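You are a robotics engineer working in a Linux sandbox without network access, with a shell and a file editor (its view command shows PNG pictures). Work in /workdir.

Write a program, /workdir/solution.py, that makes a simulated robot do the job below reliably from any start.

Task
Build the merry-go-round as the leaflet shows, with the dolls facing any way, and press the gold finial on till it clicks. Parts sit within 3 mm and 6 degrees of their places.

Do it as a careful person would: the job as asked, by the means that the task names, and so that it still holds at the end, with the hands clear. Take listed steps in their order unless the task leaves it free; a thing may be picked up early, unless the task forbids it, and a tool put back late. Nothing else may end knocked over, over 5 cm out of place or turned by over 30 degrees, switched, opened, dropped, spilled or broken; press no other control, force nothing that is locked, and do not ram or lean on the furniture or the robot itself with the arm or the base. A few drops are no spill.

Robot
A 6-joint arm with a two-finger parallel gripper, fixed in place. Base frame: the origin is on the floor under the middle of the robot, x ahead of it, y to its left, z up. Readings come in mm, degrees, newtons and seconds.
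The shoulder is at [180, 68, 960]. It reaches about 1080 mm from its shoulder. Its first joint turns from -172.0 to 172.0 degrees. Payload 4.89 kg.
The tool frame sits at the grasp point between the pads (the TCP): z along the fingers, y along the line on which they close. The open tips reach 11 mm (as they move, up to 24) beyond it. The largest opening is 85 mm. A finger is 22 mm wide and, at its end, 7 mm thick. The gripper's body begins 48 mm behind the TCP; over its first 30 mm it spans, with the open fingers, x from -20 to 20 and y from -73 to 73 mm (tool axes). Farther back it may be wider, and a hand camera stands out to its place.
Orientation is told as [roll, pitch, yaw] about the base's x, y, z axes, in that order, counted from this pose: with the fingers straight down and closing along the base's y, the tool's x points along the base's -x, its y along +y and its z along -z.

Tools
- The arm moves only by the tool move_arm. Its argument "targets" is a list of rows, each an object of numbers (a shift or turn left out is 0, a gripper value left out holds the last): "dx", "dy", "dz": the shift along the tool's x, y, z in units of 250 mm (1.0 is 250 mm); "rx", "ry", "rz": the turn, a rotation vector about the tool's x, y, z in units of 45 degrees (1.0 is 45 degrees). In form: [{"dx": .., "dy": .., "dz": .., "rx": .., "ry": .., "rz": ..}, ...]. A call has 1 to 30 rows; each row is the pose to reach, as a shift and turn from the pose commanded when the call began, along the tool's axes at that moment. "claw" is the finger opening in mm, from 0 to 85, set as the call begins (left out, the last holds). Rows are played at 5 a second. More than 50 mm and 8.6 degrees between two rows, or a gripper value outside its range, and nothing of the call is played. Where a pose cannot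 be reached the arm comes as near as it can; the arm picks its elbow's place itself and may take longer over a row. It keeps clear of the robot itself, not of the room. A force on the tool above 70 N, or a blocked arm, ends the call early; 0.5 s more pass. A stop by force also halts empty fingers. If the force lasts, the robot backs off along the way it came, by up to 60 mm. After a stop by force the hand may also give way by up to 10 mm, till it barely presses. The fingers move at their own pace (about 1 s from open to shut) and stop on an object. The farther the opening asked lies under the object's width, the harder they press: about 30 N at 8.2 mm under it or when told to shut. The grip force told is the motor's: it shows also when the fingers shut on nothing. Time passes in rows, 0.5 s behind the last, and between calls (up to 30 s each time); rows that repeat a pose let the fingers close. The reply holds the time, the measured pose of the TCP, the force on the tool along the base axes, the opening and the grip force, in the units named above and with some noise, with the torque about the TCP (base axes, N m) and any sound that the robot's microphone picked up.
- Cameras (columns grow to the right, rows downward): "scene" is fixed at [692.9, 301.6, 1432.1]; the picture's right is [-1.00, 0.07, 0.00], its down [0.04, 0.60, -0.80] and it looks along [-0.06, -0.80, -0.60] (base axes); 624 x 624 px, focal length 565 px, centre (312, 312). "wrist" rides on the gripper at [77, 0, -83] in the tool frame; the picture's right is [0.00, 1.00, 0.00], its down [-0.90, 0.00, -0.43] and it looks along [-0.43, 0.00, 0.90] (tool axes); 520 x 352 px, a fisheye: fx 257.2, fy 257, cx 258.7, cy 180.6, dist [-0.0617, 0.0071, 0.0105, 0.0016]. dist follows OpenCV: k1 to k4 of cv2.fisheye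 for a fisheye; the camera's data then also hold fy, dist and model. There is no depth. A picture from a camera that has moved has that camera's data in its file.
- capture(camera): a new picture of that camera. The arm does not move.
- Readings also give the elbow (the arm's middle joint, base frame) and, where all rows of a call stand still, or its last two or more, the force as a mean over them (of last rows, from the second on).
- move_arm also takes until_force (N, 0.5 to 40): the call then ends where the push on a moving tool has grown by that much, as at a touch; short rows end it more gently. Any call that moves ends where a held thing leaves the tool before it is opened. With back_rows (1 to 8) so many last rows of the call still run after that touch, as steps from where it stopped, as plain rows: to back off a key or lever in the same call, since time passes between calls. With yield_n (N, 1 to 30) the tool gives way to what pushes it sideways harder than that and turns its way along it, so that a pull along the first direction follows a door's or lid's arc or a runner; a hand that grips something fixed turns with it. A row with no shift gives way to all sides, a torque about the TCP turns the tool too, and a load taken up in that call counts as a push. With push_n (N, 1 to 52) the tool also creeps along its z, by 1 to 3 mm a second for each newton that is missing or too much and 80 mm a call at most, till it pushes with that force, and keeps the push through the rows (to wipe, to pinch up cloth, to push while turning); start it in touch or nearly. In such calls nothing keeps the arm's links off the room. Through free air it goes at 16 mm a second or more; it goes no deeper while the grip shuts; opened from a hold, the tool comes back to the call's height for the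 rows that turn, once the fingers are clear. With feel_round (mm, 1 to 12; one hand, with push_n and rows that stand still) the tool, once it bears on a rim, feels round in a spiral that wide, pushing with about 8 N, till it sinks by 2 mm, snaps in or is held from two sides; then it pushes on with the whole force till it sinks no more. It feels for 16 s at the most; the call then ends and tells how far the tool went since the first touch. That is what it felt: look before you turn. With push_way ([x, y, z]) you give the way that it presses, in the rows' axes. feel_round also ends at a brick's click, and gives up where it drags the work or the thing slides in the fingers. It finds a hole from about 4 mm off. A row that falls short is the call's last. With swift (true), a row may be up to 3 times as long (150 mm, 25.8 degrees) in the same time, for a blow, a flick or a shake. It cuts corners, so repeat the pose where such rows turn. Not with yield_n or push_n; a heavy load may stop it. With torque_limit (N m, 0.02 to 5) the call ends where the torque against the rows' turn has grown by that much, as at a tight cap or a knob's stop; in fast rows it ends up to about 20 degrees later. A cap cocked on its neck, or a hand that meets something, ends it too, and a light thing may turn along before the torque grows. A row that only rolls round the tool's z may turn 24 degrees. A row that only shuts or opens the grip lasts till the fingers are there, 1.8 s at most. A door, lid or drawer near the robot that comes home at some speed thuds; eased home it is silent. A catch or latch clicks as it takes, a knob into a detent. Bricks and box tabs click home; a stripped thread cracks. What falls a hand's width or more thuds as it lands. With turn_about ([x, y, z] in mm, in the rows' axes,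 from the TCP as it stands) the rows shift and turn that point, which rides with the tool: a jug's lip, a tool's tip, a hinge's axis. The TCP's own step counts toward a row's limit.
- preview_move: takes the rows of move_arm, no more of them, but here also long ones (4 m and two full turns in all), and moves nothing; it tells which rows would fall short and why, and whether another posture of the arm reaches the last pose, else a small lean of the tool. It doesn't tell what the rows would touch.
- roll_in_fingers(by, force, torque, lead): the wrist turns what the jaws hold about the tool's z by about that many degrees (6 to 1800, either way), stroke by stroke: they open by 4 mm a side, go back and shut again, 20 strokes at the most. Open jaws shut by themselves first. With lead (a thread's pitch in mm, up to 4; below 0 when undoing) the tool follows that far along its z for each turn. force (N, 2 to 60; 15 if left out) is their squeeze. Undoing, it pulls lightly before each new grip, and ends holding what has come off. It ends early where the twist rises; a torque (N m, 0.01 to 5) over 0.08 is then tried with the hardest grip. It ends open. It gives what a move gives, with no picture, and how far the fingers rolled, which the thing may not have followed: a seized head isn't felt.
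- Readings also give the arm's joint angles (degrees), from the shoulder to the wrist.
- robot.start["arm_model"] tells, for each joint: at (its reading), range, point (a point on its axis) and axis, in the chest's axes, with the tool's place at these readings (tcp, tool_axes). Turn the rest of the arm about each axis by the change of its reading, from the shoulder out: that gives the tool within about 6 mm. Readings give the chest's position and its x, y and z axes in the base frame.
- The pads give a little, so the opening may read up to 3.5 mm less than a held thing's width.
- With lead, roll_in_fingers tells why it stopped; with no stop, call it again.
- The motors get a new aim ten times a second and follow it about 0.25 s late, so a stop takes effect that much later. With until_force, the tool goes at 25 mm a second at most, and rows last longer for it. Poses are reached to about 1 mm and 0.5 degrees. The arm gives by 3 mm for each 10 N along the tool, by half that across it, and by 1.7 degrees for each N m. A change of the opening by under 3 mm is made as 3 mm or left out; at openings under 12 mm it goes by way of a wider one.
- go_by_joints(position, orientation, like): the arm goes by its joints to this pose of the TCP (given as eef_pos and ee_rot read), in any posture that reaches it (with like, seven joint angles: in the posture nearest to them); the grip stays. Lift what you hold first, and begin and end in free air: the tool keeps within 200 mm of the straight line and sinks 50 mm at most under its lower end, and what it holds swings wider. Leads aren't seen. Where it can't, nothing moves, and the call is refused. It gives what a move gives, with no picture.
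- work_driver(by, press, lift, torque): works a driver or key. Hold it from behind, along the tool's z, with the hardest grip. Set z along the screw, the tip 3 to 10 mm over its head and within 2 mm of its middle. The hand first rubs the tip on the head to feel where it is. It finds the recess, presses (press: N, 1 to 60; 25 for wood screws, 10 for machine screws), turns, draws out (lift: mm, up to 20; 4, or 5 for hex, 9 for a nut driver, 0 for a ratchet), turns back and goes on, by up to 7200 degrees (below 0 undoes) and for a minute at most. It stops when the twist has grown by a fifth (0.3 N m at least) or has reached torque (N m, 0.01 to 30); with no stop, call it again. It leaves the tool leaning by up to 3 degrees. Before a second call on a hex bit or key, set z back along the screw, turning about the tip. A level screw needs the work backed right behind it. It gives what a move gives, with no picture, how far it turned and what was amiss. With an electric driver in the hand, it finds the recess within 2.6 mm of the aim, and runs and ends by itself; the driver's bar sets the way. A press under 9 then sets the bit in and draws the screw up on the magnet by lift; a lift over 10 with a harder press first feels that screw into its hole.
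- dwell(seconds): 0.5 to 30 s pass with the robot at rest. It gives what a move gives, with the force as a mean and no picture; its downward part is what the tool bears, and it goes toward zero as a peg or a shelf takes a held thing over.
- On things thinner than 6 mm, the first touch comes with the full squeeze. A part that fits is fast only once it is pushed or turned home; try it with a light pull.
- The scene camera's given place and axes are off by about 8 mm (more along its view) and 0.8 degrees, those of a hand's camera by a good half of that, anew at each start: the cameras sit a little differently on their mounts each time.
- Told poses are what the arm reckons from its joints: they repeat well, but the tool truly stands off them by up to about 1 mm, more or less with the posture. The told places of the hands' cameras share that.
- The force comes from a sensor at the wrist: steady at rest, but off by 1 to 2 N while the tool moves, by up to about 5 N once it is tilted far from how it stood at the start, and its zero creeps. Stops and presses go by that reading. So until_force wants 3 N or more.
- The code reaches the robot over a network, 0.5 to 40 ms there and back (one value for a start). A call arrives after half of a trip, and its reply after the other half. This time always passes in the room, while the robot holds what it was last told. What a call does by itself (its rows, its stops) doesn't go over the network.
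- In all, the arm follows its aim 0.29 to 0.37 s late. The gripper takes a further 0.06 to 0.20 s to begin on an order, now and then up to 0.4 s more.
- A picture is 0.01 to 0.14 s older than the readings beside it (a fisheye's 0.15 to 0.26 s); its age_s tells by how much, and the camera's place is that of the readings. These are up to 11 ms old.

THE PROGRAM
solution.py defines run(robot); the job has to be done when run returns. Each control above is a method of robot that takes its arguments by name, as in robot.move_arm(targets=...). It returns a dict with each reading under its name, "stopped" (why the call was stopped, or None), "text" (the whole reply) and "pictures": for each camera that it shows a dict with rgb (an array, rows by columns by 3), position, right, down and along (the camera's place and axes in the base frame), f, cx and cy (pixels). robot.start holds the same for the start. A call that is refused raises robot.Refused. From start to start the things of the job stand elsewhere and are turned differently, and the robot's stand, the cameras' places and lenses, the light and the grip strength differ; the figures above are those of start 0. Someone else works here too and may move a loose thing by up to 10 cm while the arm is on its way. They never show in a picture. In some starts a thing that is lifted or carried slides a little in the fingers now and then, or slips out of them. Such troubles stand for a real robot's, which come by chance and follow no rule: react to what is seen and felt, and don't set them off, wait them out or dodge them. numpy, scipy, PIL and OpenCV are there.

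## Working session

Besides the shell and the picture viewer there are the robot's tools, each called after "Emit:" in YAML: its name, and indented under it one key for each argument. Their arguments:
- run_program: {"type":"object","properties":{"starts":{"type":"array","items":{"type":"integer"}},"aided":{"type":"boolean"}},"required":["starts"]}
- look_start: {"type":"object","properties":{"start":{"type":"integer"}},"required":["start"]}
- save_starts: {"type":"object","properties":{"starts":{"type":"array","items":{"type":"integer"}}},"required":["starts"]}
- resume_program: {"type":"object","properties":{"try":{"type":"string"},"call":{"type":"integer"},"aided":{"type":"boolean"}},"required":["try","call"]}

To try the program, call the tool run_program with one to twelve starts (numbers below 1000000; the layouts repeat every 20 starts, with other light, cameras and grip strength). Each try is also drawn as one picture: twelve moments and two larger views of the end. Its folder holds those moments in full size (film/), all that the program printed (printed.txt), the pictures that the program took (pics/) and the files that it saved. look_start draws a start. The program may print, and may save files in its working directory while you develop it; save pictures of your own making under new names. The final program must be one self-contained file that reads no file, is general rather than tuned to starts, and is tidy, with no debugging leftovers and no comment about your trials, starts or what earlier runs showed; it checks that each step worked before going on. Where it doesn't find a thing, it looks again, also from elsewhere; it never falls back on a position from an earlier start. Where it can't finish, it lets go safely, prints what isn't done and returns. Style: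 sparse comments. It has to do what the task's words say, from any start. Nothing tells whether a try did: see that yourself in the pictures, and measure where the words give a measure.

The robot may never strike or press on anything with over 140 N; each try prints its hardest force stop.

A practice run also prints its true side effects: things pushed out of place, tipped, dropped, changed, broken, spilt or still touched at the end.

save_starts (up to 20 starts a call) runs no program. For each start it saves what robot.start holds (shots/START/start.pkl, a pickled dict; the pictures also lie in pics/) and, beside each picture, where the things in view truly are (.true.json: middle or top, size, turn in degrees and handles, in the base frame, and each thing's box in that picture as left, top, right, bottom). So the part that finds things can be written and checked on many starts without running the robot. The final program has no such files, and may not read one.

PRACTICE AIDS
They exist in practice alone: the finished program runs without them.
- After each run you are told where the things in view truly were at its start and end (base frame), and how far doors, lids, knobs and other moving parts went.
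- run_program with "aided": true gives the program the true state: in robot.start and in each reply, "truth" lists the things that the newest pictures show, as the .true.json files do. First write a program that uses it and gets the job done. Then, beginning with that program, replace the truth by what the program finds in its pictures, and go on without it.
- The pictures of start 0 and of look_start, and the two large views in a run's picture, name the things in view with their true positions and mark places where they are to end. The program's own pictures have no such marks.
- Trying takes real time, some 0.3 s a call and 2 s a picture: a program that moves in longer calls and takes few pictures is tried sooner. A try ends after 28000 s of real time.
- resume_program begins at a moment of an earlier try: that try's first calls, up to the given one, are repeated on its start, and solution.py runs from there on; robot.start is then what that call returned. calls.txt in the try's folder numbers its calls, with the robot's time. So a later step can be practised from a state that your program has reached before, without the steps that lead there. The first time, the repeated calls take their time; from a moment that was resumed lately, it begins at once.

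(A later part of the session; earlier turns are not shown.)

```bash
cd /workdir; cat src/h_arm.py src/i_grip.py
```

```text
# ---------------------------------------------------------------- the arm

WRIST_BACK, LINK_RADIUS = 242.0, 58.0
CLEAR_OF_ITSELF = np.array([[-112, -180, 0, -180, 12, -180], [180, 180, 180, 245, 151, 180]])[..., None]


def yaw_of(R):
    return np.degrees(np.arctan2(-R[..., 0, 1], R[..., 1, 1]))


class Chain:
    """The arm's joints: which poses it reaches, and where its links are then."""

    def __init__(self, start):
        model = start["arm_model"]
        origin, axes = np.array(start["chest position"]), np.array(start["chest axes"]).T
        used = np.linalg.norm(model["axis"], axis=1) > 0.5
        self.rest, self.limits = np.array(model["at"])[used], np.array(model["range"])[used]
        self.limits = np.clip(self.limits, *CLEAR_OF_ITSELF)
        self.points = np.array(model["point"])[used] @ axes.T + origin
        self.axes = unit(np.array(model["axis"])[used]) @ axes.T
        self.tcp, self.tool = axes @ model["tcp"] + origin, axes @ np.array(model["tool_axes"]).T

    def forward(self, q):
        R, t = np.tile(np.eye(3), (len(q), 1, 1)), np.zeros((len(q), 3))
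        points, axes = [], []
        for j in range(6):
            points.append(R @ self.points[j] + t)
            axes.append(R @ self.axes[j])
            turn = rot(axes[j] * (q[:, j:j + 1] - self.rest[j]))
            R, t = turn @ R, np.einsum("nij,nj->ni", turn, t - points[j]) + points[j]
        return R @ self.tcp + t, R @ self.tool, np.stack(points, 1), np.stack(axes, 1)

    def solve(self, poses):
        """For each pose: the joint angles, the degrees left to the nearest limit (below 0 if out of reach), the links."""
        p, R = np.array([pose[0] for pose in poses]), np.array([pose[1] for pose in poses])
        q = np.tile(self.rest, (len(p), 1))
        swivel = wrap(bearing((p - WRIST_BACK * R[:, :, 2] - self.points[0]).T) - bearing(self.tcp - self.points[0]))
        q[:, 0] += swivel
        q[:, 5] += swivel - yaw_of(R) + yaw_of(self.tool)
        for _ in range(14):
            at, turned, points, axes = self.forward(q)
            error = np.c_[(p - at) / 300, np.radians(turn_of(R @ turned.transpose(0, 2, 1)))]
            J = np.concatenate([np.cross(axes, at[:, None] - points) / 300, axes], 2)
            step = np.degrees(np.linalg.solve(J @ J.transpose(0, 2, 1) + 1e-4 * np.eye(6), J @ error[..., None])[..., 0])
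            q += step / np.maximum(1, np.abs(step).max(1, keepdims=True) / 25)
            q[:, 2] = np.maximum(q[:, 2], 4)
        q[:, 5] = wrap(q[:, 5])
        spare = np.minimum(q - self.limits[:, 0], self.limits[:, 1] - q).min(1) - 8
        wrist = p - WRIST_BACK * R[:, :, 2]
        spare = np.minimum(spare, (np.linalg.norm((wrist - self.points[0])[:, :2], axis=1) - 270) / 3)
        forearm = [points[:, 3] + share * (points[:, 2] - points[:, 3]) for share in (0, 0.15, 0.3, 0.5)]
        links = np.stack([wrist, (wrist + points[:, 4]) / 2, points[:, 4], (points[:, 4] + points[:, 3]) / 2] + forearm, 1)
        return q, np.where(np.linalg.norm(error, axis=1) < 0.004, spare, -1.0), links

    def ceiling(self, pose):
        """How high the tool can rise straight from a pose."""
        rises = np.arange(0.0, 400, 15)
        spare = self.solve([(pose[0] + UP * rise, pose[1]) for rise in rises])[1]
        return pose[0][2] + rises[np.argmax(np.r_[spare[1:], -1] <= 0)]


class Arm:
    """Plays poses as rows and keeps the pose last commanded."""

    def __init__(self, robot):
        self.robot, self.chain, self.heard = robot, Chain(robot.start), ""
        self.read(robot.start)
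        self.aim, self.mishaps = self.pose, []

    def dislike(self, pose):
        """A cost for poses like those in which something went wrong."""
        return sum(12.0 for p, R in self.mishaps if apart(p, pose[0]) < 50 and np.linalg.norm(turn_of(R.T @ pose[1])) < 28)

    def read(self, reply):
        self.heard += str(reply.get("heard", ""))
        self.reply, self.gap, self.force = reply, reply["finger_gap"], np.array(reply["contact_force"], float)
        self.pose = (np.array(reply["eef_pos"], float), Rotation.from_euler("xyz", reply["ee_rot"], degrees=True).as_matrix() @ DOWNWARD)

    def play(self, poses, **options):
        """Returns why the motion was stopped, or None."""
        for first in range(0, len(poses), 30):
            p0, R0 = self.aim
            rows = [dict(zip(("dx", "dy", "dz", "rx", "ry", "rz"), np.r_[R0.T @ (p - p0) / 250, turn_of(R0.T @ R) / 45].tolist()))
                    for p, R in poses[first:first + 30]]
            try:
                self.read(self.robot.move_arm(targets=rows, **options))
            except self.robot.Refused as refusal:
                raise Trouble(f"the arm refused a move: {refusal}")
            self.aim = poses[first:first + 30][-1]
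            stopped = self.reply["stopped"] or ("out of reach" if "out of reach" in self.reply["text"] else None)
            if stopped or "push_n" in options or "yield_n" in options:
                self.aim = self.pose
            if stopped:
                return stopped
        return None

    def go(self, poses, **options):
        stopped = self.play(poses, **options)
        if stopped:
            raise Trouble(f"a move was {stopped}")

    def line(self, p, R=None, step=40.0):
        """Poses on the straight way to a near pose."""
        p0, R0 = self.aim
        turn = np.zeros(3) if R is None else turn_of(R @ R0.T)
        count = 1 + int(max(np.linalg.norm(p - p0) / step, np.linalg.norm(turn) / 8))
        return [(p0 + (p - p0) * share, rot(turn * share) @ R0) for share in np.arange(1, count + 1) / count]

    def shift(self, by, step=40.0, **options):
        return self.play(self.line(self.aim[0] + by, step=step), **options)

    def set_claw(self, opening):
        self.play([self.aim], claw=float(np.clip(opening, 0, 85)))
        for _ in range(3):
            before = self.gap
            self.play([self.aim])
            if abs(self.gap - before) < 0.3:
                break

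    def sweep(self, start, end, level=False):
        """Poses from start to end, turned the way that the last joint allows.

        With level, the lean turns along with the yaw, which keeps a held part level; without, the wrist goes straighter.
        """
        (p0, R0), (p1, R1) = start, end
        q = self.chain.solve([start, end])[0]
        leans = [turn_of(swing(-UP, R[:, 2])) for R in (R0, R1)]
        yaws = [yaw_of(rot(-lean) @ R) for lean, R in zip(leans, (R0, R1))]
        rolled = (q[1, 0] - q[1, 5]) - (q[0, 0] - q[0, 5])
        yaw = rolled + wrap(yaws[1] - yaws[0] - rolled)
        change = rot(-UP * yaw * level) @ leans[1] - leans[0]
        count = 1 + int(max(np.linalg.norm(p1 - p0) / 42, np.hypot(yaw, np.linalg.norm(change)) / 7.5))
        while True:
            poses = [(p0 + (p1 - p0) * t, rot(rot(UP * yaw * t * level) @ (leans[0] + change * t)) @ attitude(yaws[0] + yaw * t))
                     for t in np.linspace(0, 1, count + 1)]
            if max(np.linalg.norm(turn_of(a[1].T @ b[1])) for a, b in zip(poses, poses[1:])) < 8.2:
                return poses
            count += 1


def subdivided(poses, count):
    return [(p + (q - p) * share, rot(turn_of(S @ R.T) * share) @ R)
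            for (p, R), (q, S) in zip(poses, poses[1:]) for share in np.arange(count) / count] + poses[-1:]


def distance_to(points, posts, board):
    """How near points come to the posts or the floor."""
    nearest = (points[:, 2] - board.floor(points)).min()
    low, high = points.min(0), points.max(0)
    posts = posts[(posts[:, 3] > low[2] - 30) & (np.maximum(low[:2] - posts[:, :2], posts[:, :2] - high[:2]).max(1) < posts[:, 2] + 30 + LINK_RADIUS)]
    if len(posts):
        points = points[points[:, 2] < posts[:, 3].max() + 30]
        side = np.hypot(points[:, :1] - posts[:, 0], points[:, 1:2] - posts[:, 1]) - posts[:, 2]
        nearest = min(nearest, np.hypot(side.clip(0), (points[:, 2:] - posts[:, 3]).clip(0)).min())
    return nearest


def gap_beside(points, posts, board):
    """The sideways room that points have; none if they touch the floor."""
    if (points[:, 2] - board.floor(points)).min() < 0.4:
        return -1.0
    posts = posts[(posts[:, 3] > points[:, 2].min() - 0.4) & (np.linalg.norm(posts[:, :2] - points[0, :2], axis=1) < posts[:, 2] + 130)]
    side = np.hypot(points[:, :1] - posts[:, 0], points[:, 1:2] - posts[:, 1]) - posts[:, 2]
    return np.where(points[:, 2:] < posts[:, 3] + 0.4, side, 30.0).min(initial=30.0)


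def body_room(pose, body, links, posts, board):
    return min(distance_to(body @ pose[1].T + pose[0], posts, board), distance_to(links - UP * LINK_RADIUS, posts + [0, 0, LINK_RADIUS, 0], board) + 4)


# ---------------------------------------------------------------- choosing grips

LIFT = 72.0


@dataclass
class Hold:
    """How a kind is gripped: on this radius between two heights, the pads no lower than lowest, by leans in order of liking."""
    radius: float
    zone: tuple
    lowest: float
    leans: tuple


ANY_LEAN = (0, 15, -15, 30, 45, -30, 56, -40, -50, 64)
SLIM_LEAN = (0, 15, -15, -30, 58, 24, -40, 66, -50, 50, 40)
LYING_LEAN = (90, 70, 110, 55, 125, 40, 140)
HOLDS = {
    "ring": Hold(20, (1, 8), 1.0, (54, 58, -40)),
    "deck": Hold(15, (17, 32), 17.2, (50, 55, -40)),
    "column": Hold(15, (15, 50), 12, (58, 52, 64, -40, 45, -50)),
    "red tub": Hold(20, (9, 22), 9, ANY_LEAN),
    "blue tub": Hold(20, (9, 22), 9, ANY_LEAN),
    "yellow doll": Hold(11, (13, 25), 13, SLIM_LEAN),
    "green doll": Hold(11, (13, 25), 13, SLIM_LEAN),
    "pole": Hold(5, (35, 65), 35, SLIM_LEAN),
    "canopy": Hold(16, (38, 50), 38.2, ANY_LEAN),
    "collar": Hold(13.7, (1, 10), 1.0, ANY_LEAN),
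    "finial": Hold(13.2, (8, 15), 0.0, (72, 64, 78, 55, 45, -45, -55)),
}


@dataclass
class Grip:
    """A planned grip: the tool's pose, the opening to come with, the part in the tool's frame and the last joint's angle."""
    pose: tuple
    opening: float
    held: Part
    roll: float
    cost: float


def seat_in_pads(kind, lean, down, drop):
    """Where the part's foot lies in the tool's frame; the pads end at most drop under the zone's middle, along down."""
    hold = HOLDS[kind]
    tip, axis = tip_reach(2 * hold.radius), attitude(0, lean)[2]
    middle = np.mean(hold.zone)
    x, z = np.meshgrid(np.arange(-16, 16.1, 0.5), np.arange(tip - 30, tip + 4, 0.5))
    spots = np.stack([x.ravel(), 0 * x.ravel(), z.ravel()], 1)
    corners = np.array([[-11, 0, tip], [11, 0, tip]])[:, None] - spots
    allowed = ((corners @ -axis).max(0) <= middle - hold.lowest) & ((corners @ down).max(0) <= drop)
    line = spots[:, None] + (np.linspace(*hold.zone, 15) - middle)[:, None] * axis
    depth = np.minimum(11 - np.abs(line[..., 0]), np.minimum(tip - line[..., 2], line[..., 2] - tip + 36))
    merit = np.sqrt(depth.clip(0, 9)).mean(1) * allowed
    return (spots[merit.argmax()] - middle * axis, merit.max()) if merit.max() > 0.5 else (None, 0.0)


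def tool_for(held, goal):
    R = goal.R @ held.R.T
    return goal.p - R @ held.p, R


def squared(held):
    """A held part, spun about its axis till its y lies along the pads' line."""
    x = unit(np.cross([0, 1, 0], held.axis))
    return replace(held, R=np.array([x, np.cross(held.axis, x), held.axis]).T)


def turned(part, step):
    turns = [rot(UP * turn) for turn in np.arange(0, 360, step)]
    return [replace(part, p=part.middle + R @ (part.p - part.middle), R=R @ part.R) for R in turns]


def rate(chain, poses, helds, lift, rooms, posts, board, slack=0.0):
    """Grips for those poses where the hand fits with one of these rooms round the part, and can rise by lift."""
    width, posts = 2 * HOLDS[helds[0].kind].radius, posts - [0, 0, slack, slack]
    angles, spares, links = chain.solve(poses)
    above = chain.solve([(p + UP * lift, R) for p, R in poses])[1]
    spares = np.where(above > 0, np.minimum(spares, above + 5), -1)
    grips = []
    for i in np.flatnonzero(spares > 0):
        options = []
        for opening in width + np.array(rooms):
            fingers, body = hand_points(opening, width)
            beside = gap_beside(fingers @ poses[i][1].T + poses[i][0], posts, board)
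            room = body_room(poses[i], body, links[i], posts, board) if beside > 1.5 else 0.0
            if room > 3.5 and distance_to(body @ poses[i][1].T + poses[i][0], posts_of(helds[i].carried(*poses[i])), board) > 3.5 - slack:
                cost = 30 * np.exp(-beside / 3) + 30 * np.exp(-room / 6) + 8 * np.exp(-spares[i] / 8) + 0.3 * (width + rooms[0] - opening)
                options.append(Grip(poses[i], opening, helds[i], angles[i, 5], cost))
                if beside > (opening - width) / 2 - 2:
                    break
        grips += sorted(options, key=lambda grip: grip.cost)[:1]
    return grips


def picks_of(chain, part, lean, posts, ground):
    """The ways to take a part by one lean between the tool and the part's axis."""
    hold, shape = HOLDS[part.kind], part.shape
    ends = [part] + [replace(part, p=part.at(shape.height), R=part.R @ rot([180, 0, 0]))] * shape.reversible
    poses, helds, extras = [], [], []
    for end in ends:
        lying = part.stance == "lying"
        if lying:
            frame = rot(UP * bearing(end.axis)) @ rot([0, angle_between(end.axis, UP), 0])
            spins = [side + roll for side in (0, 180) for roll in (0, -15, 15, -30, 30)]
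        elif shape.period:
            frame, spins = end.R, shape.marks[4] + np.arange(0, 360, 30)
        else:
            frame, spins = swing(UP, end.axis), np.arange(0, 360, 10)
        for spin in spins:
            R = frame @ rot(UP * spin) @ attitude(0, lean)
            if R[2, 2] < -0.3:
                centre = end.at(np.mean(hold.zone))
                sides = centre + np.outer([-1, 1], R[:, 1]) * (hold.radius + 7)
                drop = (sides[:, 2] - np.maximum(ground.level(sides), ground.level(centre) if lying else -np.inf)).min() - 1.0
                foot, merit = seat_in_pads(part.kind, lean, -R[2], drop)
                if foot is not None:
                    poses.append((end.p - R @ foot, R))
                    held = replace(end.within(*poses[-1]), sunk=0.0)
                    helds.append(held if shape.period and not lying else squared(held))
                    extras.append(25 * abs(R[2, 1]) + 3 * (3 - merit))
    grips = rate(chain, poses, helds, LIFT, (18, 10), posts, ground.board) if poses else []
    return [replace(grip, cost=grip.cost + extras[helds.index(grip.held)]) for grip in grips]


def places_for(chain, held, goals, posts, board, slack=0.0):
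    """The ways to set a held part down in one of these poses."""
    lift = max(board.z + AXLE_TOP + 20 - goals[0].p[2], 50)
    return rate(chain, [tool_for(held, goal) for goal in goals], [held] * len(goals), lift, (7,), posts, board, slack)


def plan_grip(arm, part, goals, leans, posts, ground):
    """The best way to take a part such that it can be set down in one of the goals, or None."""
    best = None
    for rank, lean in enumerate(leans):
        if best and best.cost < 2.0 * rank + 4:
            break
        picks = [replace(grip, cost=grip.cost + 2.0 * rank + arm.dislike(grip.pose) + np.linalg.norm(turn_of(grip.pose[1] @ arm.aim[1].T)) / 30)
                 for grip in picks_of(arm.chain, part, lean, posts, ground)]
        known = {}
        for grip in sorted(picks, key=lambda grip: grip.cost)[:10]:
            if best and best.cost < grip.cost:
                break
            key = (*grip.held.p.round(1), *grip.held.R[:, 0].round(2))
            if key not in known:
                known[key] = places_for(arm.chain, grip.held, goals, posts, ground.board)
            total = grip.cost + min((place.cost + abs(place.roll - grip.roll) / 60 for place in known[key]), default=np.inf)
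            if total < (best.cost if best else np.inf):
                best = replace(grip, cost=total)
    return best
```

```bash
cd /workdir; cat src/a_base.py src/b_view.py src/c_hand.py src/e_parts.py
```

```text
"""Builds the toy merry-go-round of the leaflet and presses its finial on."""
import itertools
from collections import Counter
from dataclasses import dataclass, field, replace
from functools import lru_cache

import cv2
import numpy as np
from scipy import ndimage as ndi
from scipy.optimize import least_squares, minimize
from scipy.spatial.transform import Rotation

UP = np.array([0.0, 0.0, 1.0])
DOWNWARD = np.diag([-1.0, 1.0, -1.0])


class Trouble(Exception):
    """A step did not work; it may be tried again."""


class Stuck(Exception):
    """The job cannot go on."""


def unit(v):
    return v / (np.linalg.norm(v, axis=-1, keepdims=True) + 1e-12)


def rot(vector):
    return Rotation.from_rotvec(vector, degrees=True).as_matrix()


def turn_of(matrix):
    return Rotation.from_matrix(matrix).as_rotvec(degrees=True)


def heading(angle):
    return np.array([np.cos(np.radians(angle)), np.sin(np.radians(angle)), 0.0])


def bearing(v):
    return np.degrees(np.arctan2(v[1], v[0]))


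def wrap(angle, period=360.0):
    return (angle + period / 2) % period - period / 2


def apart(a, b):
    return float(np.hypot(a[0] - b[0], a[1] - b[1]))


def angle_between(a, b):
    return float(np.degrees(np.arccos(np.clip(unit(a) @ unit(b), -1, 1))))


def swing(a, b):
    """The shortest rotation that takes direction a to b."""
    axis = np.cross(a, b)
    if np.linalg.norm(axis) < 1e-9:
        axis = np.cross(a, [0.6, 0.8, 0.1])
    return rot(unit(axis) * angle_between(a, b))


def attitude(yaw, lean=0.0):
    """Tool axes; a positive lean brings the hand camera over the fingertips."""
    return rot(UP * yaw) @ rot([0, lean, 0]) @ DOWNWARD


def ramp(x, low, high):
    return np.clip((x - low) / (high - low), 0, 1)


# ---------------------------------------------------------------- pictures

def greenness(r, g, b):
    return np.log(g) - 0.55 * np.log(r) - 0.45 * np.log(b)


def pale(r, g, b):
    return ramp(r, 1.15, 1.45) * ramp(-greenness(r, g, b), -0.14, -0.08)


COLOURS = {
    "table": lambda r, g, b: ramp(greenness(r, g, b), 0.04, 0.11) * ramp(-np.abs(np.log(r / b)), -0.6, -0.4) * ramp(g / r, 0.9, 1.0),
    "grey": lambda r, g, b: ramp(-np.abs(greenness(r, g, b)), -0.1, -0.06) * ramp(-np.abs(np.log(r / b) + 0.05), -0.5, -0.35) * ramp(g, 0.3, 0.4),
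    "teal": lambda r, g, b: ramp((np.minimum(g, b) - r) / g, 0.15, 0.35) * ramp(g / b, 0.72, 0.85),
    "red": lambda r, g, b: ramp((r - np.maximum(g, b)) / r, 0.18, 0.42) * ramp((b - g) / r, -0.22, -0.12) * ramp((g - b) / r, -0.2, -0.1),
    "blue": lambda r, g, b: np.interp((b - np.maximum(r, g)) / b, (0.12, 0.28, 0.55), (0, 0.55, 1.25)),
    "green": lambda r, g, b: ramp((g - np.maximum(r, b)) / g, 0.17, 0.33),
    "yellow": lambda r, g, b: ramp((r - b) / r, 0.4, 0.62) * ramp((g - b) / r, 0.16, 0.3),
    "warm": lambda r, g, b: ramp((r - b) / r, 0.16, 0.34) * ramp(r / g, 0.95, 1.08),
    "striped": lambda r, g, b: 0.6 * COLOURS["warm"](r, g, b) + 0.6 * ramp((r - b) / r, 0.4, 0.62) * ramp((g - b) / r, 0.05, 0.16),
    "orange": lambda r, g, b: -g / r,
    "head": lambda r, g, b: np.interp(g / r, (0.36, 0.48, 0.76, 0.88), (0, 1, 1, 0)) * ramp((g - b) / r, 0.04, 0.12) * ramp(b / r, 0.08, 0.18),
    "paper": pale,
    "white": lambda r, g, b: pale(r, g, b) * ramp(b / r, 0.7, 0.85),
    "wood": lambda r, g, b: np.maximum(pale(r, g, b) * ramp(-b / r, -0.98, -0.9), ramp((r - b) / r, 0.1, 0.24) * ramp(r / g, 0.96, 1.04)) * ramp(g / r, 0.55, 0.68),
    "canopy": lambda r, g, b: np.maximum(COLOURS["red"](r, g, b), np.maximum(pale(r, g, b), COLOURS["wood"](r, g, b))),
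    "light": lambda r, g, b: 1.8 * np.log((r + g + b) / 3),
    "plain": lambda r, g, b: -4 * np.hypot(np.log(r / b) - 0.03, 2.5 * greenness(r, g, b)),
    "chalk": lambda r, g, b: ramp(r, 0.6, 0.9) * ramp(-np.abs(greenness(r, g, b)), -0.13, -0.08) * ramp(b / r, 0.6, 0.74),
    "pink": lambda r, g, b: ramp((r - g) / r, 0.15, 0.25) * ramp((b - g) / r, 0.03, 0.09),
}


class View:
    """One picture with its camera."""

    def __init__(self, picture, mount=np.zeros(6), tool=None, gap=85.0):
        self.rgb = np.asarray(picture["rgb"])[..., :3].astype(np.float32)
        self.told_p = np.array(picture["position"], float)
        self.told_R = Rotation.from_matrix(np.array([picture[k] for k in ("right", "down", "along")]).T).as_matrix()
        self.f = np.array([picture["f"], picture.get("fy", picture["f"])])
        self.c = np.array([picture["cx"], picture["cy"]])
        self.k = picture.get("dist")
        self.tool, self.gap = tool, gap
        self.open = np.ones(self.rgb.shape[:2], np.float32)
        self.grey, self.maps = np.full(3, 110.0, np.float32), {}
        self.remount(mount)
        if self.k is not None:
            rows, columns = np.indices(self.open.shape)
            self.open[np.hypot(columns - self.c[0], rows - self.c[1]) > 0.96 * self.f[0]] = 0
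        if tool is not None:
            for low, high in hand_boxes(gap, fingers_only=True):
                self.blank(box_corners(low - 1.5, high + 1.5) @ tool[1].T + tool[0])

    def remount(self, mount):
        self.p = self.told_p + self.told_R @ mount[:3]
        self.R = self.told_R @ rot(mount[3:])

    def _radial(self, t):
        s = t * t
        return 1 + s * (self.k[0] + s * (self.k[1] + s * (self.k[2] + s * self.k[3])))

    def project(self, points):
        q = (points - self.p) @ self.R
        if self.k is None:
            return q[..., :2] / np.maximum(q[..., 2:], 1.0) * self.f + self.c
        r = np.hypot(q[..., 0], q[..., 1]) + 1e-9
        t = np.minimum(np.arctan2(r, q[..., 2]), 1.5)
        return q[..., :2] * (t * self._radial(t) / r)[..., None] * self.f + self.c

    def ray(self, uv):
        a = (np.asarray(uv, float) - self.c) / self.f
        if self.k is None:
            return unit(np.concatenate([a, np.ones_like(a[..., :1])], -1)) @ self.R.T
        r = t = np.linalg.norm(a, axis=-1, keepdims=True) + 1e-9
        for _ in range(8):
            t = r / self._radial(t)
        return np.concatenate([a / r * np.sin(t), np.cos(t)], -1) @ self.R.T

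    def on_level(self, uv, z):
        d = self.ray(uv)
        return self.p + d * ((z - self.p[2]) / np.minimum(d[..., 2:], -0.02))

    @staticmethod
    def sample(image, uv, how=cv2.INTER_LINEAR):
        flat = np.asarray(uv, np.float32).reshape(-1, 2)
        rows = np.pad(flat, ((0, -len(flat) % 256 or 256), (0, 0))).reshape(-1, 256, 2)
        out = cv2.remap(image, rows, None, how).reshape((-1,) + image.shape[2:])
        return out[:len(flat)].reshape(np.shape(uv)[:-1] + image.shape[2:])

    def shows(self, uv):
        return self.sample(self.open, uv) > 0.99

    def balance(self, board, fallback):
        """Takes the board's grey as the measure of the light's colour and strength."""
        u, v = np.meshgrid(np.linspace(-410, 410, 83), np.linspace(-150, 150, 31))
        points = board.world(np.stack([u, v, 0 * u], -1).reshape(-1, 3))
        pixels = np.round(self.project(points) / 3) * 3
        pixels = np.unique(pixels[self.shows(pixels)], axis=0)
        rgb = self.sample(self.rgb, pixels) + 1
        logs = np.log(rgb / fallback * fallback.mean())
        plain = (np.abs(logs[:, 1] - 0.55 * logs[:, 0] - 0.45 * logs[:, 2]) < 0.08) & (np.abs(logs[:, 0] - logs[:, 2]) < 0.4)
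        rgb = rgb[plain & (rgb.mean(1) > 35) & (rgb.mean(1) < 175)]
        self.grey, self.maps = np.median(rgb, axis=0) if len(rgb) > 40 else fallback, {}

    def colour(self, name):
        if name not in self.maps:
            if "rgb" not in self.maps:
                tint = self.grey / self.grey.mean() / np.float32([0.95, 1.0, 1.05])
                self.maps["rgb"] = (cv2.GaussianBlur(self.rgb, (0, 0), 0.7) / tint + 4) / (self.grey.mean() + 4)
            self.maps[name] = np.float32(COLOURS[name](*np.moveaxis(self.maps["rgb"], -1, 0)))
        return self.maps[name]

    def blank(self, edges):
        """Leaves out the part of the picture that a convex body covers."""
        steps = np.linspace(0, 1, 7)[:, None, None, None]
        points = (edges[:, None] * steps + edges[None] * (1 - steps)).reshape(-1, 3)
        points = points[(points - self.p) @ self.R[:, 2] > 5]
        if len(points) > 2:
            hull = cv2.convexHull(self.project(points).clip(-4000, 4000).astype(np.float32))
            cv2.fillConvexPoly(self.open, np.round(hull).astype(np.int32), 0)


# ---------------------------------------------------------------- the hand's shape

CAMERA_AT = np.array([77.0, 0.0, -83.0])


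def tip_reach(gap):
    """How far the fingertips stand beyond the TCP at an opening."""
    return 11.0 + 0.93 * (np.sqrt(57.15 ** 2 - (gap / 2 - 4.9) ** 2) - 43.0)


def hand_boxes(gap, fingers_only=False, tip=None):
    tip, half = tip or tip_reach(gap), gap / 2
    boxes = []
    for low, high in (((-11, half, tip - 24), (11, half + 7.5, tip)),
                      ((-11, half, tip - 38), (11, half + 13, tip - 24)),
                      ((-15, half + 4, tip - 52), (15, half + 30, tip - 34)),
                      ((-19.5, half / 2 + 4, -62), (19.5, half / 2 + 52, tip - 48)),
                      ((-19.5, 0, -100), (19.5, half / 3 + 59, -58))):
        boxes += [(low, high), ((low[0], -high[1], low[2]), (high[0], -low[1], high[2]))]
    boxes.append(((-20, -38, -85), (20, 38, -48)))
    if not fingers_only:
        boxes += [((-53, -17, -118), (-30, 17, -83)), ((64, -13, -112), (94, 13, -80)), ((35, -7, -130), (70, 7, -103))]
    return [(np.array(low, float), np.array(high, float)) for low, high in boxes]


def box_corners(low, high):
    return np.array([[x, y, z] for x in (low[0], high[0]) for y in (low[1], high[1]) for z in (low[2], high[2])])


@lru_cache(maxsize=64)
def hand_points(gap, closing_to):
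    """Points on the fingers' ends and on the rest of the hand, in the tool's frame."""
    clouds = []
    for i, (low, high) in enumerate(hand_boxes(gap, tip=tip_reach(closing_to))):
        ticks = [np.linspace(a, b, 2 + int((b - a) / (4.5 if i < 4 else 9))) for a, b in zip(low, high)]
        points = np.stack(np.meshgrid(*ticks), -1).reshape(-1, 3)
        clouds.append(points[(np.isclose(points, low) | np.isclose(points, high)).any(1)])
    barrel = [37.5 * heading(a) - depth * UP for a in range(0, 360, 15) for depth in range(85, 201, 12)]
    return np.vstack(clouds[:4]), np.vstack(clouds[4:] + [barrel])
# ---------------------------------------------------------------- the parts

def ball(radius, height):
    return [(radius * np.sin(a), height - radius * np.cos(a)) for a in np.linspace(0.15, np.pi - 0.15, 11)]


@dataclass
class Shape:
    """A turned part: convex pieces as (colour, [(radius, height)]), rims as (x, y, height, radius, bright side, facing).

    A pattern that repeats every period degrees has marks: (colour, sign, radius, height, angle, width in degrees).
    """
    pieces: list
    rims: list = field(default_factory=list)
    period: float = 0.0
    marks: tuple = ()
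    reversible: bool = False

    def __post_init__(self):
        self.radius = max(r for _, outline in self.pieces for r, _ in outline)
        self.height = max(h for _, outline in self.pieces for _, h in outline)
        turn = np.linspace(0, 2 * np.pi, 96 if self.radius > 30 else 40, endpoint=False)
        self.colour = self.pieces[0][0]
        self.skins = [np.array([(r * np.cos(a), r * np.sin(a), h) for r, h in outline for a in turn]) for _, outline in self.pieces]


def tube(colour, radius, height, bore, *pattern):
    rims = [(0, 0, height, bore, -1, 1), (0, 0, 0, bore, -1, -1)]
    if colour == "white":
        rims += [(0, 0, height, radius, 1, 1), (0, 0, 0, radius, 1, -1)]
    return Shape([(colour, [(radius, 0), (radius, height)])], rims, *pattern, reversible=True)


def tub(colour):
    return Shape([(colour, [(18.3, 0), (19.6, 0.6), (20.1, 2), (20.1, 20), (19.6, 21.4), (18.3, 22)])], [(0, 0, 22, 12.3, -1, 1)])


def doll(colour):
    return Shape([(colour, [(10.8, 0), (10.8, 19.2), (6, 37)]), ("head", ball(10.3, 45.7))])


DECK_TOP, SEAT_CIRCLE, POLE_CIRCLE = 16.0, 56.0, 76.0
AXLE_TOP, PLINTH_TOP = 178.0, 18.0

SHAPES = {
    "plinth": Shape([("teal", [(70, 0), (70, 11.5), (60, 16), (30, PLINTH_TOP)]),
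                     ("warm", [(5, PLINTH_TOP), (5, AXLE_TOP - 11), (4, AXLE_TOP)])]),
    "ring": tube("white", 19.5, 8, 5.5),
    "deck": Shape([("wood", [(89, 0), (89, DECK_TOP)]), (None, [(15, DECK_TOP), (15, 32)])],
                  [(0, 0, DECK_TOP, 89, 1, 1), (0, 0, 32, 5.5, -1, 1)]
                  + [(*(SEAT_CIRCLE * heading(90 * i))[:2], DECK_TOP, 20.6, -1, 1) for i in range(4)]
                  + [(*(POLE_CIRCLE * heading(45 + 90 * i))[:2], DECK_TOP, 5.5, -1, 1) for i in range(4)],
                  90, ("light", -1, POLE_CIRCLE, DECK_TOP, 45, 8)),
    "column": tube("striped", 15, 56.3, 5.3, 60, ("orange", 1, 10.5, 56, 15, 30)),
    "red tub": tub("red"),
    "blue tub": tub("blue"),
    "yellow doll": doll("yellow"),
    "green doll": doll("green"),
    "pole": Shape([("white", [(5, 0), (5, 84)])], reversible=True),
    "canopy": Shape([("canopy", [(94, 0), (94, 11.5), (17, 36.5)]), (None, [(16, 36), (16, 50)])], [(0, 0, 50, 5.5, -1, 1)],
                    60, ("red", 1, 65, 21, 15, 30)),
    "collar": tube("blue", 13.7, 10, 5.5),
    "finial": Shape([("yellow", [(10, 0), (12.2, 4), (13.3, 10), (13.3, 13), (12, 20), (7.4, 26)]), ("yellow", [(7.4, 26), (1, 35.5)])], [(0, 0, 0, 4.5, -1, -1)]),
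}


@dataclass(eq=False)
class Part:
    """A part's pose: p is the middle of its foot, R's third column its axis."""
    kind: str
    p: np.ndarray
    R: np.ndarray
    score: float = 0.0
    stance: str = "upright"
    sunk: float = 0.0

    @property
    def shape(self):
        return SHAPES[self.kind]

    @property
    def axis(self):
        return self.R[:, 2]

    @property
    def middle(self):
        return self.at(self.shape.height / 2)

    def at(self, height):
        return self.p + self.axis * height

    def world(self, local):
        return local @ self.R.T + self.p

    def carried(self, p, R):
        return replace(self, p=R @ self.p + p, R=R @ self.R)

    def within(self, p, R):
        return replace(self, p=R.T @ (self.p - p), R=R.T @ self.R)


def outlines(part, eye):
    """Each piece's outline as seen from a point: (corners in a flat view, corners on the part)."""
    toward = unit(part.middle - eye)
    if part.shape.radius > 30 and np.linalg.norm(part.middle - eye) < 220:
        toward = unit(toward + unit(-part.axis * np.sign((eye - part.p) @ part.axis)))
    frame = swing(UP, toward)

    def flat(points):
        q = (points - eye) @ frame
        return (q[:, :2] / np.maximum(q[:, 2:], 0.05 * np.linalg.norm(q, axis=1, keepdims=True)) * 1000).astype(np.float32)

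    hulls = []
    for skin in part.shape.skins:
        seen = flat(part.world(skin))
        order = cv2.convexHull(seen, returnPoints=False)[:, 0]
        hulls.append((seen[order], skin[order]))
    return flat, hulls


def inside(hull, points, margin=0.0):
    edge = unit(np.roll(hull, -1, 0) - hull)
    offset = points[:, None] - hull
    return (edge[:, 0] * offset[..., 1] - edge[:, 1] * offset[..., 0]).min(1) > -margin


def contour_points(view, part, spacing):
    """The part's visible edges: (colour or None for a rim, points on the part, pixels, outward normals)."""
    flat, hulls = outlines(part, view.p)
    eye = (view.p - part.p) @ part.R
    scale = view.f[0] / np.linalg.norm(part.middle - view.p)
    order = np.argsort([abs(np.clip(eye[2], s[:, 2].min(), s[:, 2].max()) - eye[2]) for s in part.shape.skins])
    found = []

    def add(colour, points, tangents, sign, keep):
        keep &= points[:, 2] >= part.sunk - 0.01
        uv = view.project(part.world(points))
        t = unit(view.project(part.world(points + 0.2 * tangents)) - uv)
        found.append((colour, points[keep], uv[keep], (sign * t[:, ::-1] * [1, -1])[keep]))

    for x, y, h, r, bright, facing in part.shape.rims:
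        if facing * unit(eye - [x, y, h])[2] > 0.4:
            a = np.linspace(0, 2 * np.pi, int(np.clip(2 * np.pi * r * scale / spacing, 12, 80)), endpoint=False)
            points = np.stack([x + r * np.cos(a), y + r * np.sin(a), h + 0 * a], 1)
            keep = np.ones(len(a), bool)
            for (hull, _), skin in zip(hulls, part.shape.skins):
                if facing > 0 and skin[:, 2].min() >= h - 0.1:
                    keep &= ~inside(hull, flat(part.world(points)), 15)
            add(None, points, np.stack([-np.sin(a), np.cos(a), 0 * a], 1), -facing * bright, keep)
    for i, ((colour, _), (hull, corners)) in enumerate(zip(part.shape.pieces, hulls)):
        if colour:
            run = np.r_[0, np.cumsum(np.linalg.norm(np.roll(hull, -1, 0) - hull, axis=1))]
            marks = np.linspace(0, run[-1], int(np.clip(run[-1] * view.f[0] / 1000 / spacing, 16, 90)), endpoint=False)
            k = np.searchsorted(run, marks, side="right") - 1
            step = (np.roll(corners, -1, 0) - corners)[k]
            points = corners[k] + step * ((marks - run[k]) / np.diff(run)[k])[:, None]
            keep = np.ones(len(k), bool)
            for j, (other, _) in enumerate(hulls):
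                behind = list(order).index(j) > list(order).index(i)
                if j != i and not (behind and part.shape.pieces[j][0] not in (None, colour)):
                    keep &= ~inside(other, flat(part.world(points)), 500 / view.f[0])
            add(colour, points, unit(step), 1, keep)
    return [entry for entry in found if len(entry[1])]


def edge_contrast(view, colour, strip):
    """How much more like the part it looks just inside each point of the strips than just outside."""
    def inner_outer(name):
        profile = ndi.uniform_filter1d(view.sample(view.colour(name), strip).mean(1), 3, axis=1)
        return np.roll(profile, 4, 1), np.roll(profile, -4, 1)

    def step(name):
        return np.subtract(*inner_outer(name)).clip(0, 1)

    if colour == "white":
        return np.maximum(step("light"), step("plain")) * inner_outer("chalk")[0]
    return step(colour or "light")


def measure_edges(view, part, reach, others):
    """Looks across each expected edge for the true one."""
    steps = np.arange(-reach - 4, reach + 4.1, 0.5)
    out = []
    for colour, points, uv, normal in contour_points(view, part, 3.0):
        keep = view.shows(uv + 3 * normal) & view.shows(uv - 3 * normal)
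        for other in others:
            flat, hulls = outlines(other, view.p)
            for (hull, corners) in hulls:
                where = part.world(points)
                nearer = np.linalg.norm(other.world(corners.mean(0)) - view.p) < np.linalg.norm(where - view.p, axis=1)
                if other.shape.radius > 30:
                    nearer = where[:, 2] < other.world(corners)[:, 2].max() - 3
                keep &= ~(nearer & inside(hull, flat(where), 2500 / view.f[0]))
        if not keep.any():
            continue
        points, uv, normal = points[keep], uv[keep], normal[keep]
        strip = uv[:, None, None] + normal[:, None, None] * steps[:, None] + (normal[:, ::-1] * [1, -1])[:, None, None] * np.array([-0.8, 0, 0.8])[:, None, None]
        rgb = view.sample(view.rgb, strip, cv2.INTER_CUBIC).mean(1) / view.grey.mean()
        slope = ndi.gaussian_filter1d(rgb, 1.6, axis=1, order=1)
        strength = np.linalg.norm(slope, axis=-1) if colour else -slope.sum(-1) / 1.7
        contrast = edge_contrast(view, colour, strip)
        peak = (strength >= np.roll(strength, 1, 1)) & (strength > np.roll(strength, -1, 1)) & (np.abs(steps) <= reach)
        merit = np.sqrt(strength.clip(0)) * contrast * peak * (1 - 0.4 * (steps / reach) ** 2)
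        rows, i = np.arange(len(uv)), merit[:, 1:-1].argmax(1) + 1
        a, b, c = strength[rows, i - 1], strength[rows, i], strength[rows, i + 1]
        offset = steps[i] + 0.25 * (a - c) / np.minimum(a - 2 * b + c, -1e-9)
        good = (merit[rows, i] > 0) & (contrast[rows, i] > 0.25) & (b > 0.012)
        out.append((points, normal, np.where(good, offset, 0), good * ramp(contrast[rows, i], 0.0, 0.6), np.full(len(uv), bool(colour))))
    return [np.concatenate(column) for column in zip(*out)] if out else None


def refine(part, views, prior, reaches=(8, 6, 4, 3, 2, 2), others=()):
    """Fits a part's pose to its edges. prior(part) gives the likely pose, a frame and the spreads in that frame."""
    others = [other for other in others if other.kind != part.kind or apart(other.p, part.p) > 8]
    swell = 0.0
    for reach in reaches:
        likely, frame, spread = prior(part)
        pivot = part.middle
        tilt = turn_of(part.R @ likely.R.T) if part.shape.period else turn_of(swing(likely.axis, part.axis))
        stiff = np.zeros((7, 7))
        stiff[:3, :3] = stiff[3:6, 3:6] = frame.T
        stiff[6, 6] = 1
        stiff /= np.r_[spread, 0.4][:, None]
        strain = stiff @ np.r_[pivot - likely.middle, tilt, swell]
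        rows, wanted, trust, hits, expected = [], [], [], 0.0, 0.0
        for view in views:
            near = [o for o in others if angle_between(o.middle - view.p, pivot - view.p) < np.degrees(
                (o.shape.height + 2 * o.shape.radius) / 1.5 / np.linalg.norm(o.middle - view.p)
                + (part.shape.height + 2 * part.shape.radius) / 2 / np.linalg.norm(pivot - view.p))]
            edges = measure_edges(view, part, reach, near)
            if edges is None:
                continue
            points, normal, offset, good, outer = edges
            where = part.world(points)
            uv = view.project(where)
            grad = np.stack([((view.project(where + 0.1 * e) - uv) * normal).sum(1) / 0.1 for e in np.eye(3)], 1)
            rows.append(np.c_[grad, np.radians(np.cross(where - pivot, grad)), outer])
            wanted.append(offset - swell * outer)
            trust.append(good * min(1.0, 20 / (good.sum() + 1e-9)) / 0.4 ** 2)
            hits += ((good > 0) * np.exp(-0.5 * (wanted[-1] / 1.0) ** 2)).sum()
            expected += len(offset)
        if not rows:
            return replace(part, score=0.0)
        J, wanted, trust = np.vstack(rows), np.concatenate(wanted), np.concatenate(trust)
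        step = np.zeros(7)
        for width in (reach, reach / 2, reach / 4, reach / 4):
            w = trust / (1 + ((J @ step - wanted) / max(width, 0.6)) ** 2) ** 1.5
            step = np.linalg.solve((J.T * w) @ J + stiff.T @ stiff + 1e-3 * np.eye(7), (J.T * w) @ wanted - stiff.T @ strain)
        if not any(x or y for x, y, *_ in part.shape.rims):
            step[3:6] -= part.axis * (part.axis @ step[3:6])
        turn, swell = rot(step[3:6]), swell + step[6]
        part = replace(part, p=pivot + step[:3] + turn @ (part.p - pivot), R=turn @ part.R, score=hits / (expected + 8))
    return part


def around(likely, shift=(8, 8, 1), turn=(1, 1, 10), frame=np.eye(3)):
    return lambda part: (likely, frame, np.r_[shift, turn])


def read_turn(part, views):
    """Turns a patterned part about its axis to where its marks are."""
    colour, sign, radius, height, angle, width = part.shape.marks
    angles = np.arange(0, 360, 0.5)
    points = part.world(np.array([radius * heading(a) + height * UP for a in angles]))
    profile, weight = votes(views, colour, points)
    fold = (-1, int(2 * part.shape.period))
    profile = (profile * weight).reshape(fold).sum(0) / (weight.reshape(fold).sum(0) + 1e-9)
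    profile = ndi.gaussian_filter1d(sign * profile, 0.8 * width, mode="wrap")
    return replace(part, R=part.R @ rot(UP * wrap(angles[profile.argmax()] - angle, part.shape.period)))


def votes(views, colour, points):
    """The mean of a colour over the views that show the points, and how well they are shown."""
    total, weights = 0.0, 0.0
    for view in views:
        uv = view.project(points)
        weight = view.shows(uv) / (1 + (np.linalg.norm(points - view.p, axis=-1) / 400) ** 4)
        total, weights = total + weight * view.sample(view.colour(colour), uv), weights + weight
    return total / (weights + 1e-6), weights
```

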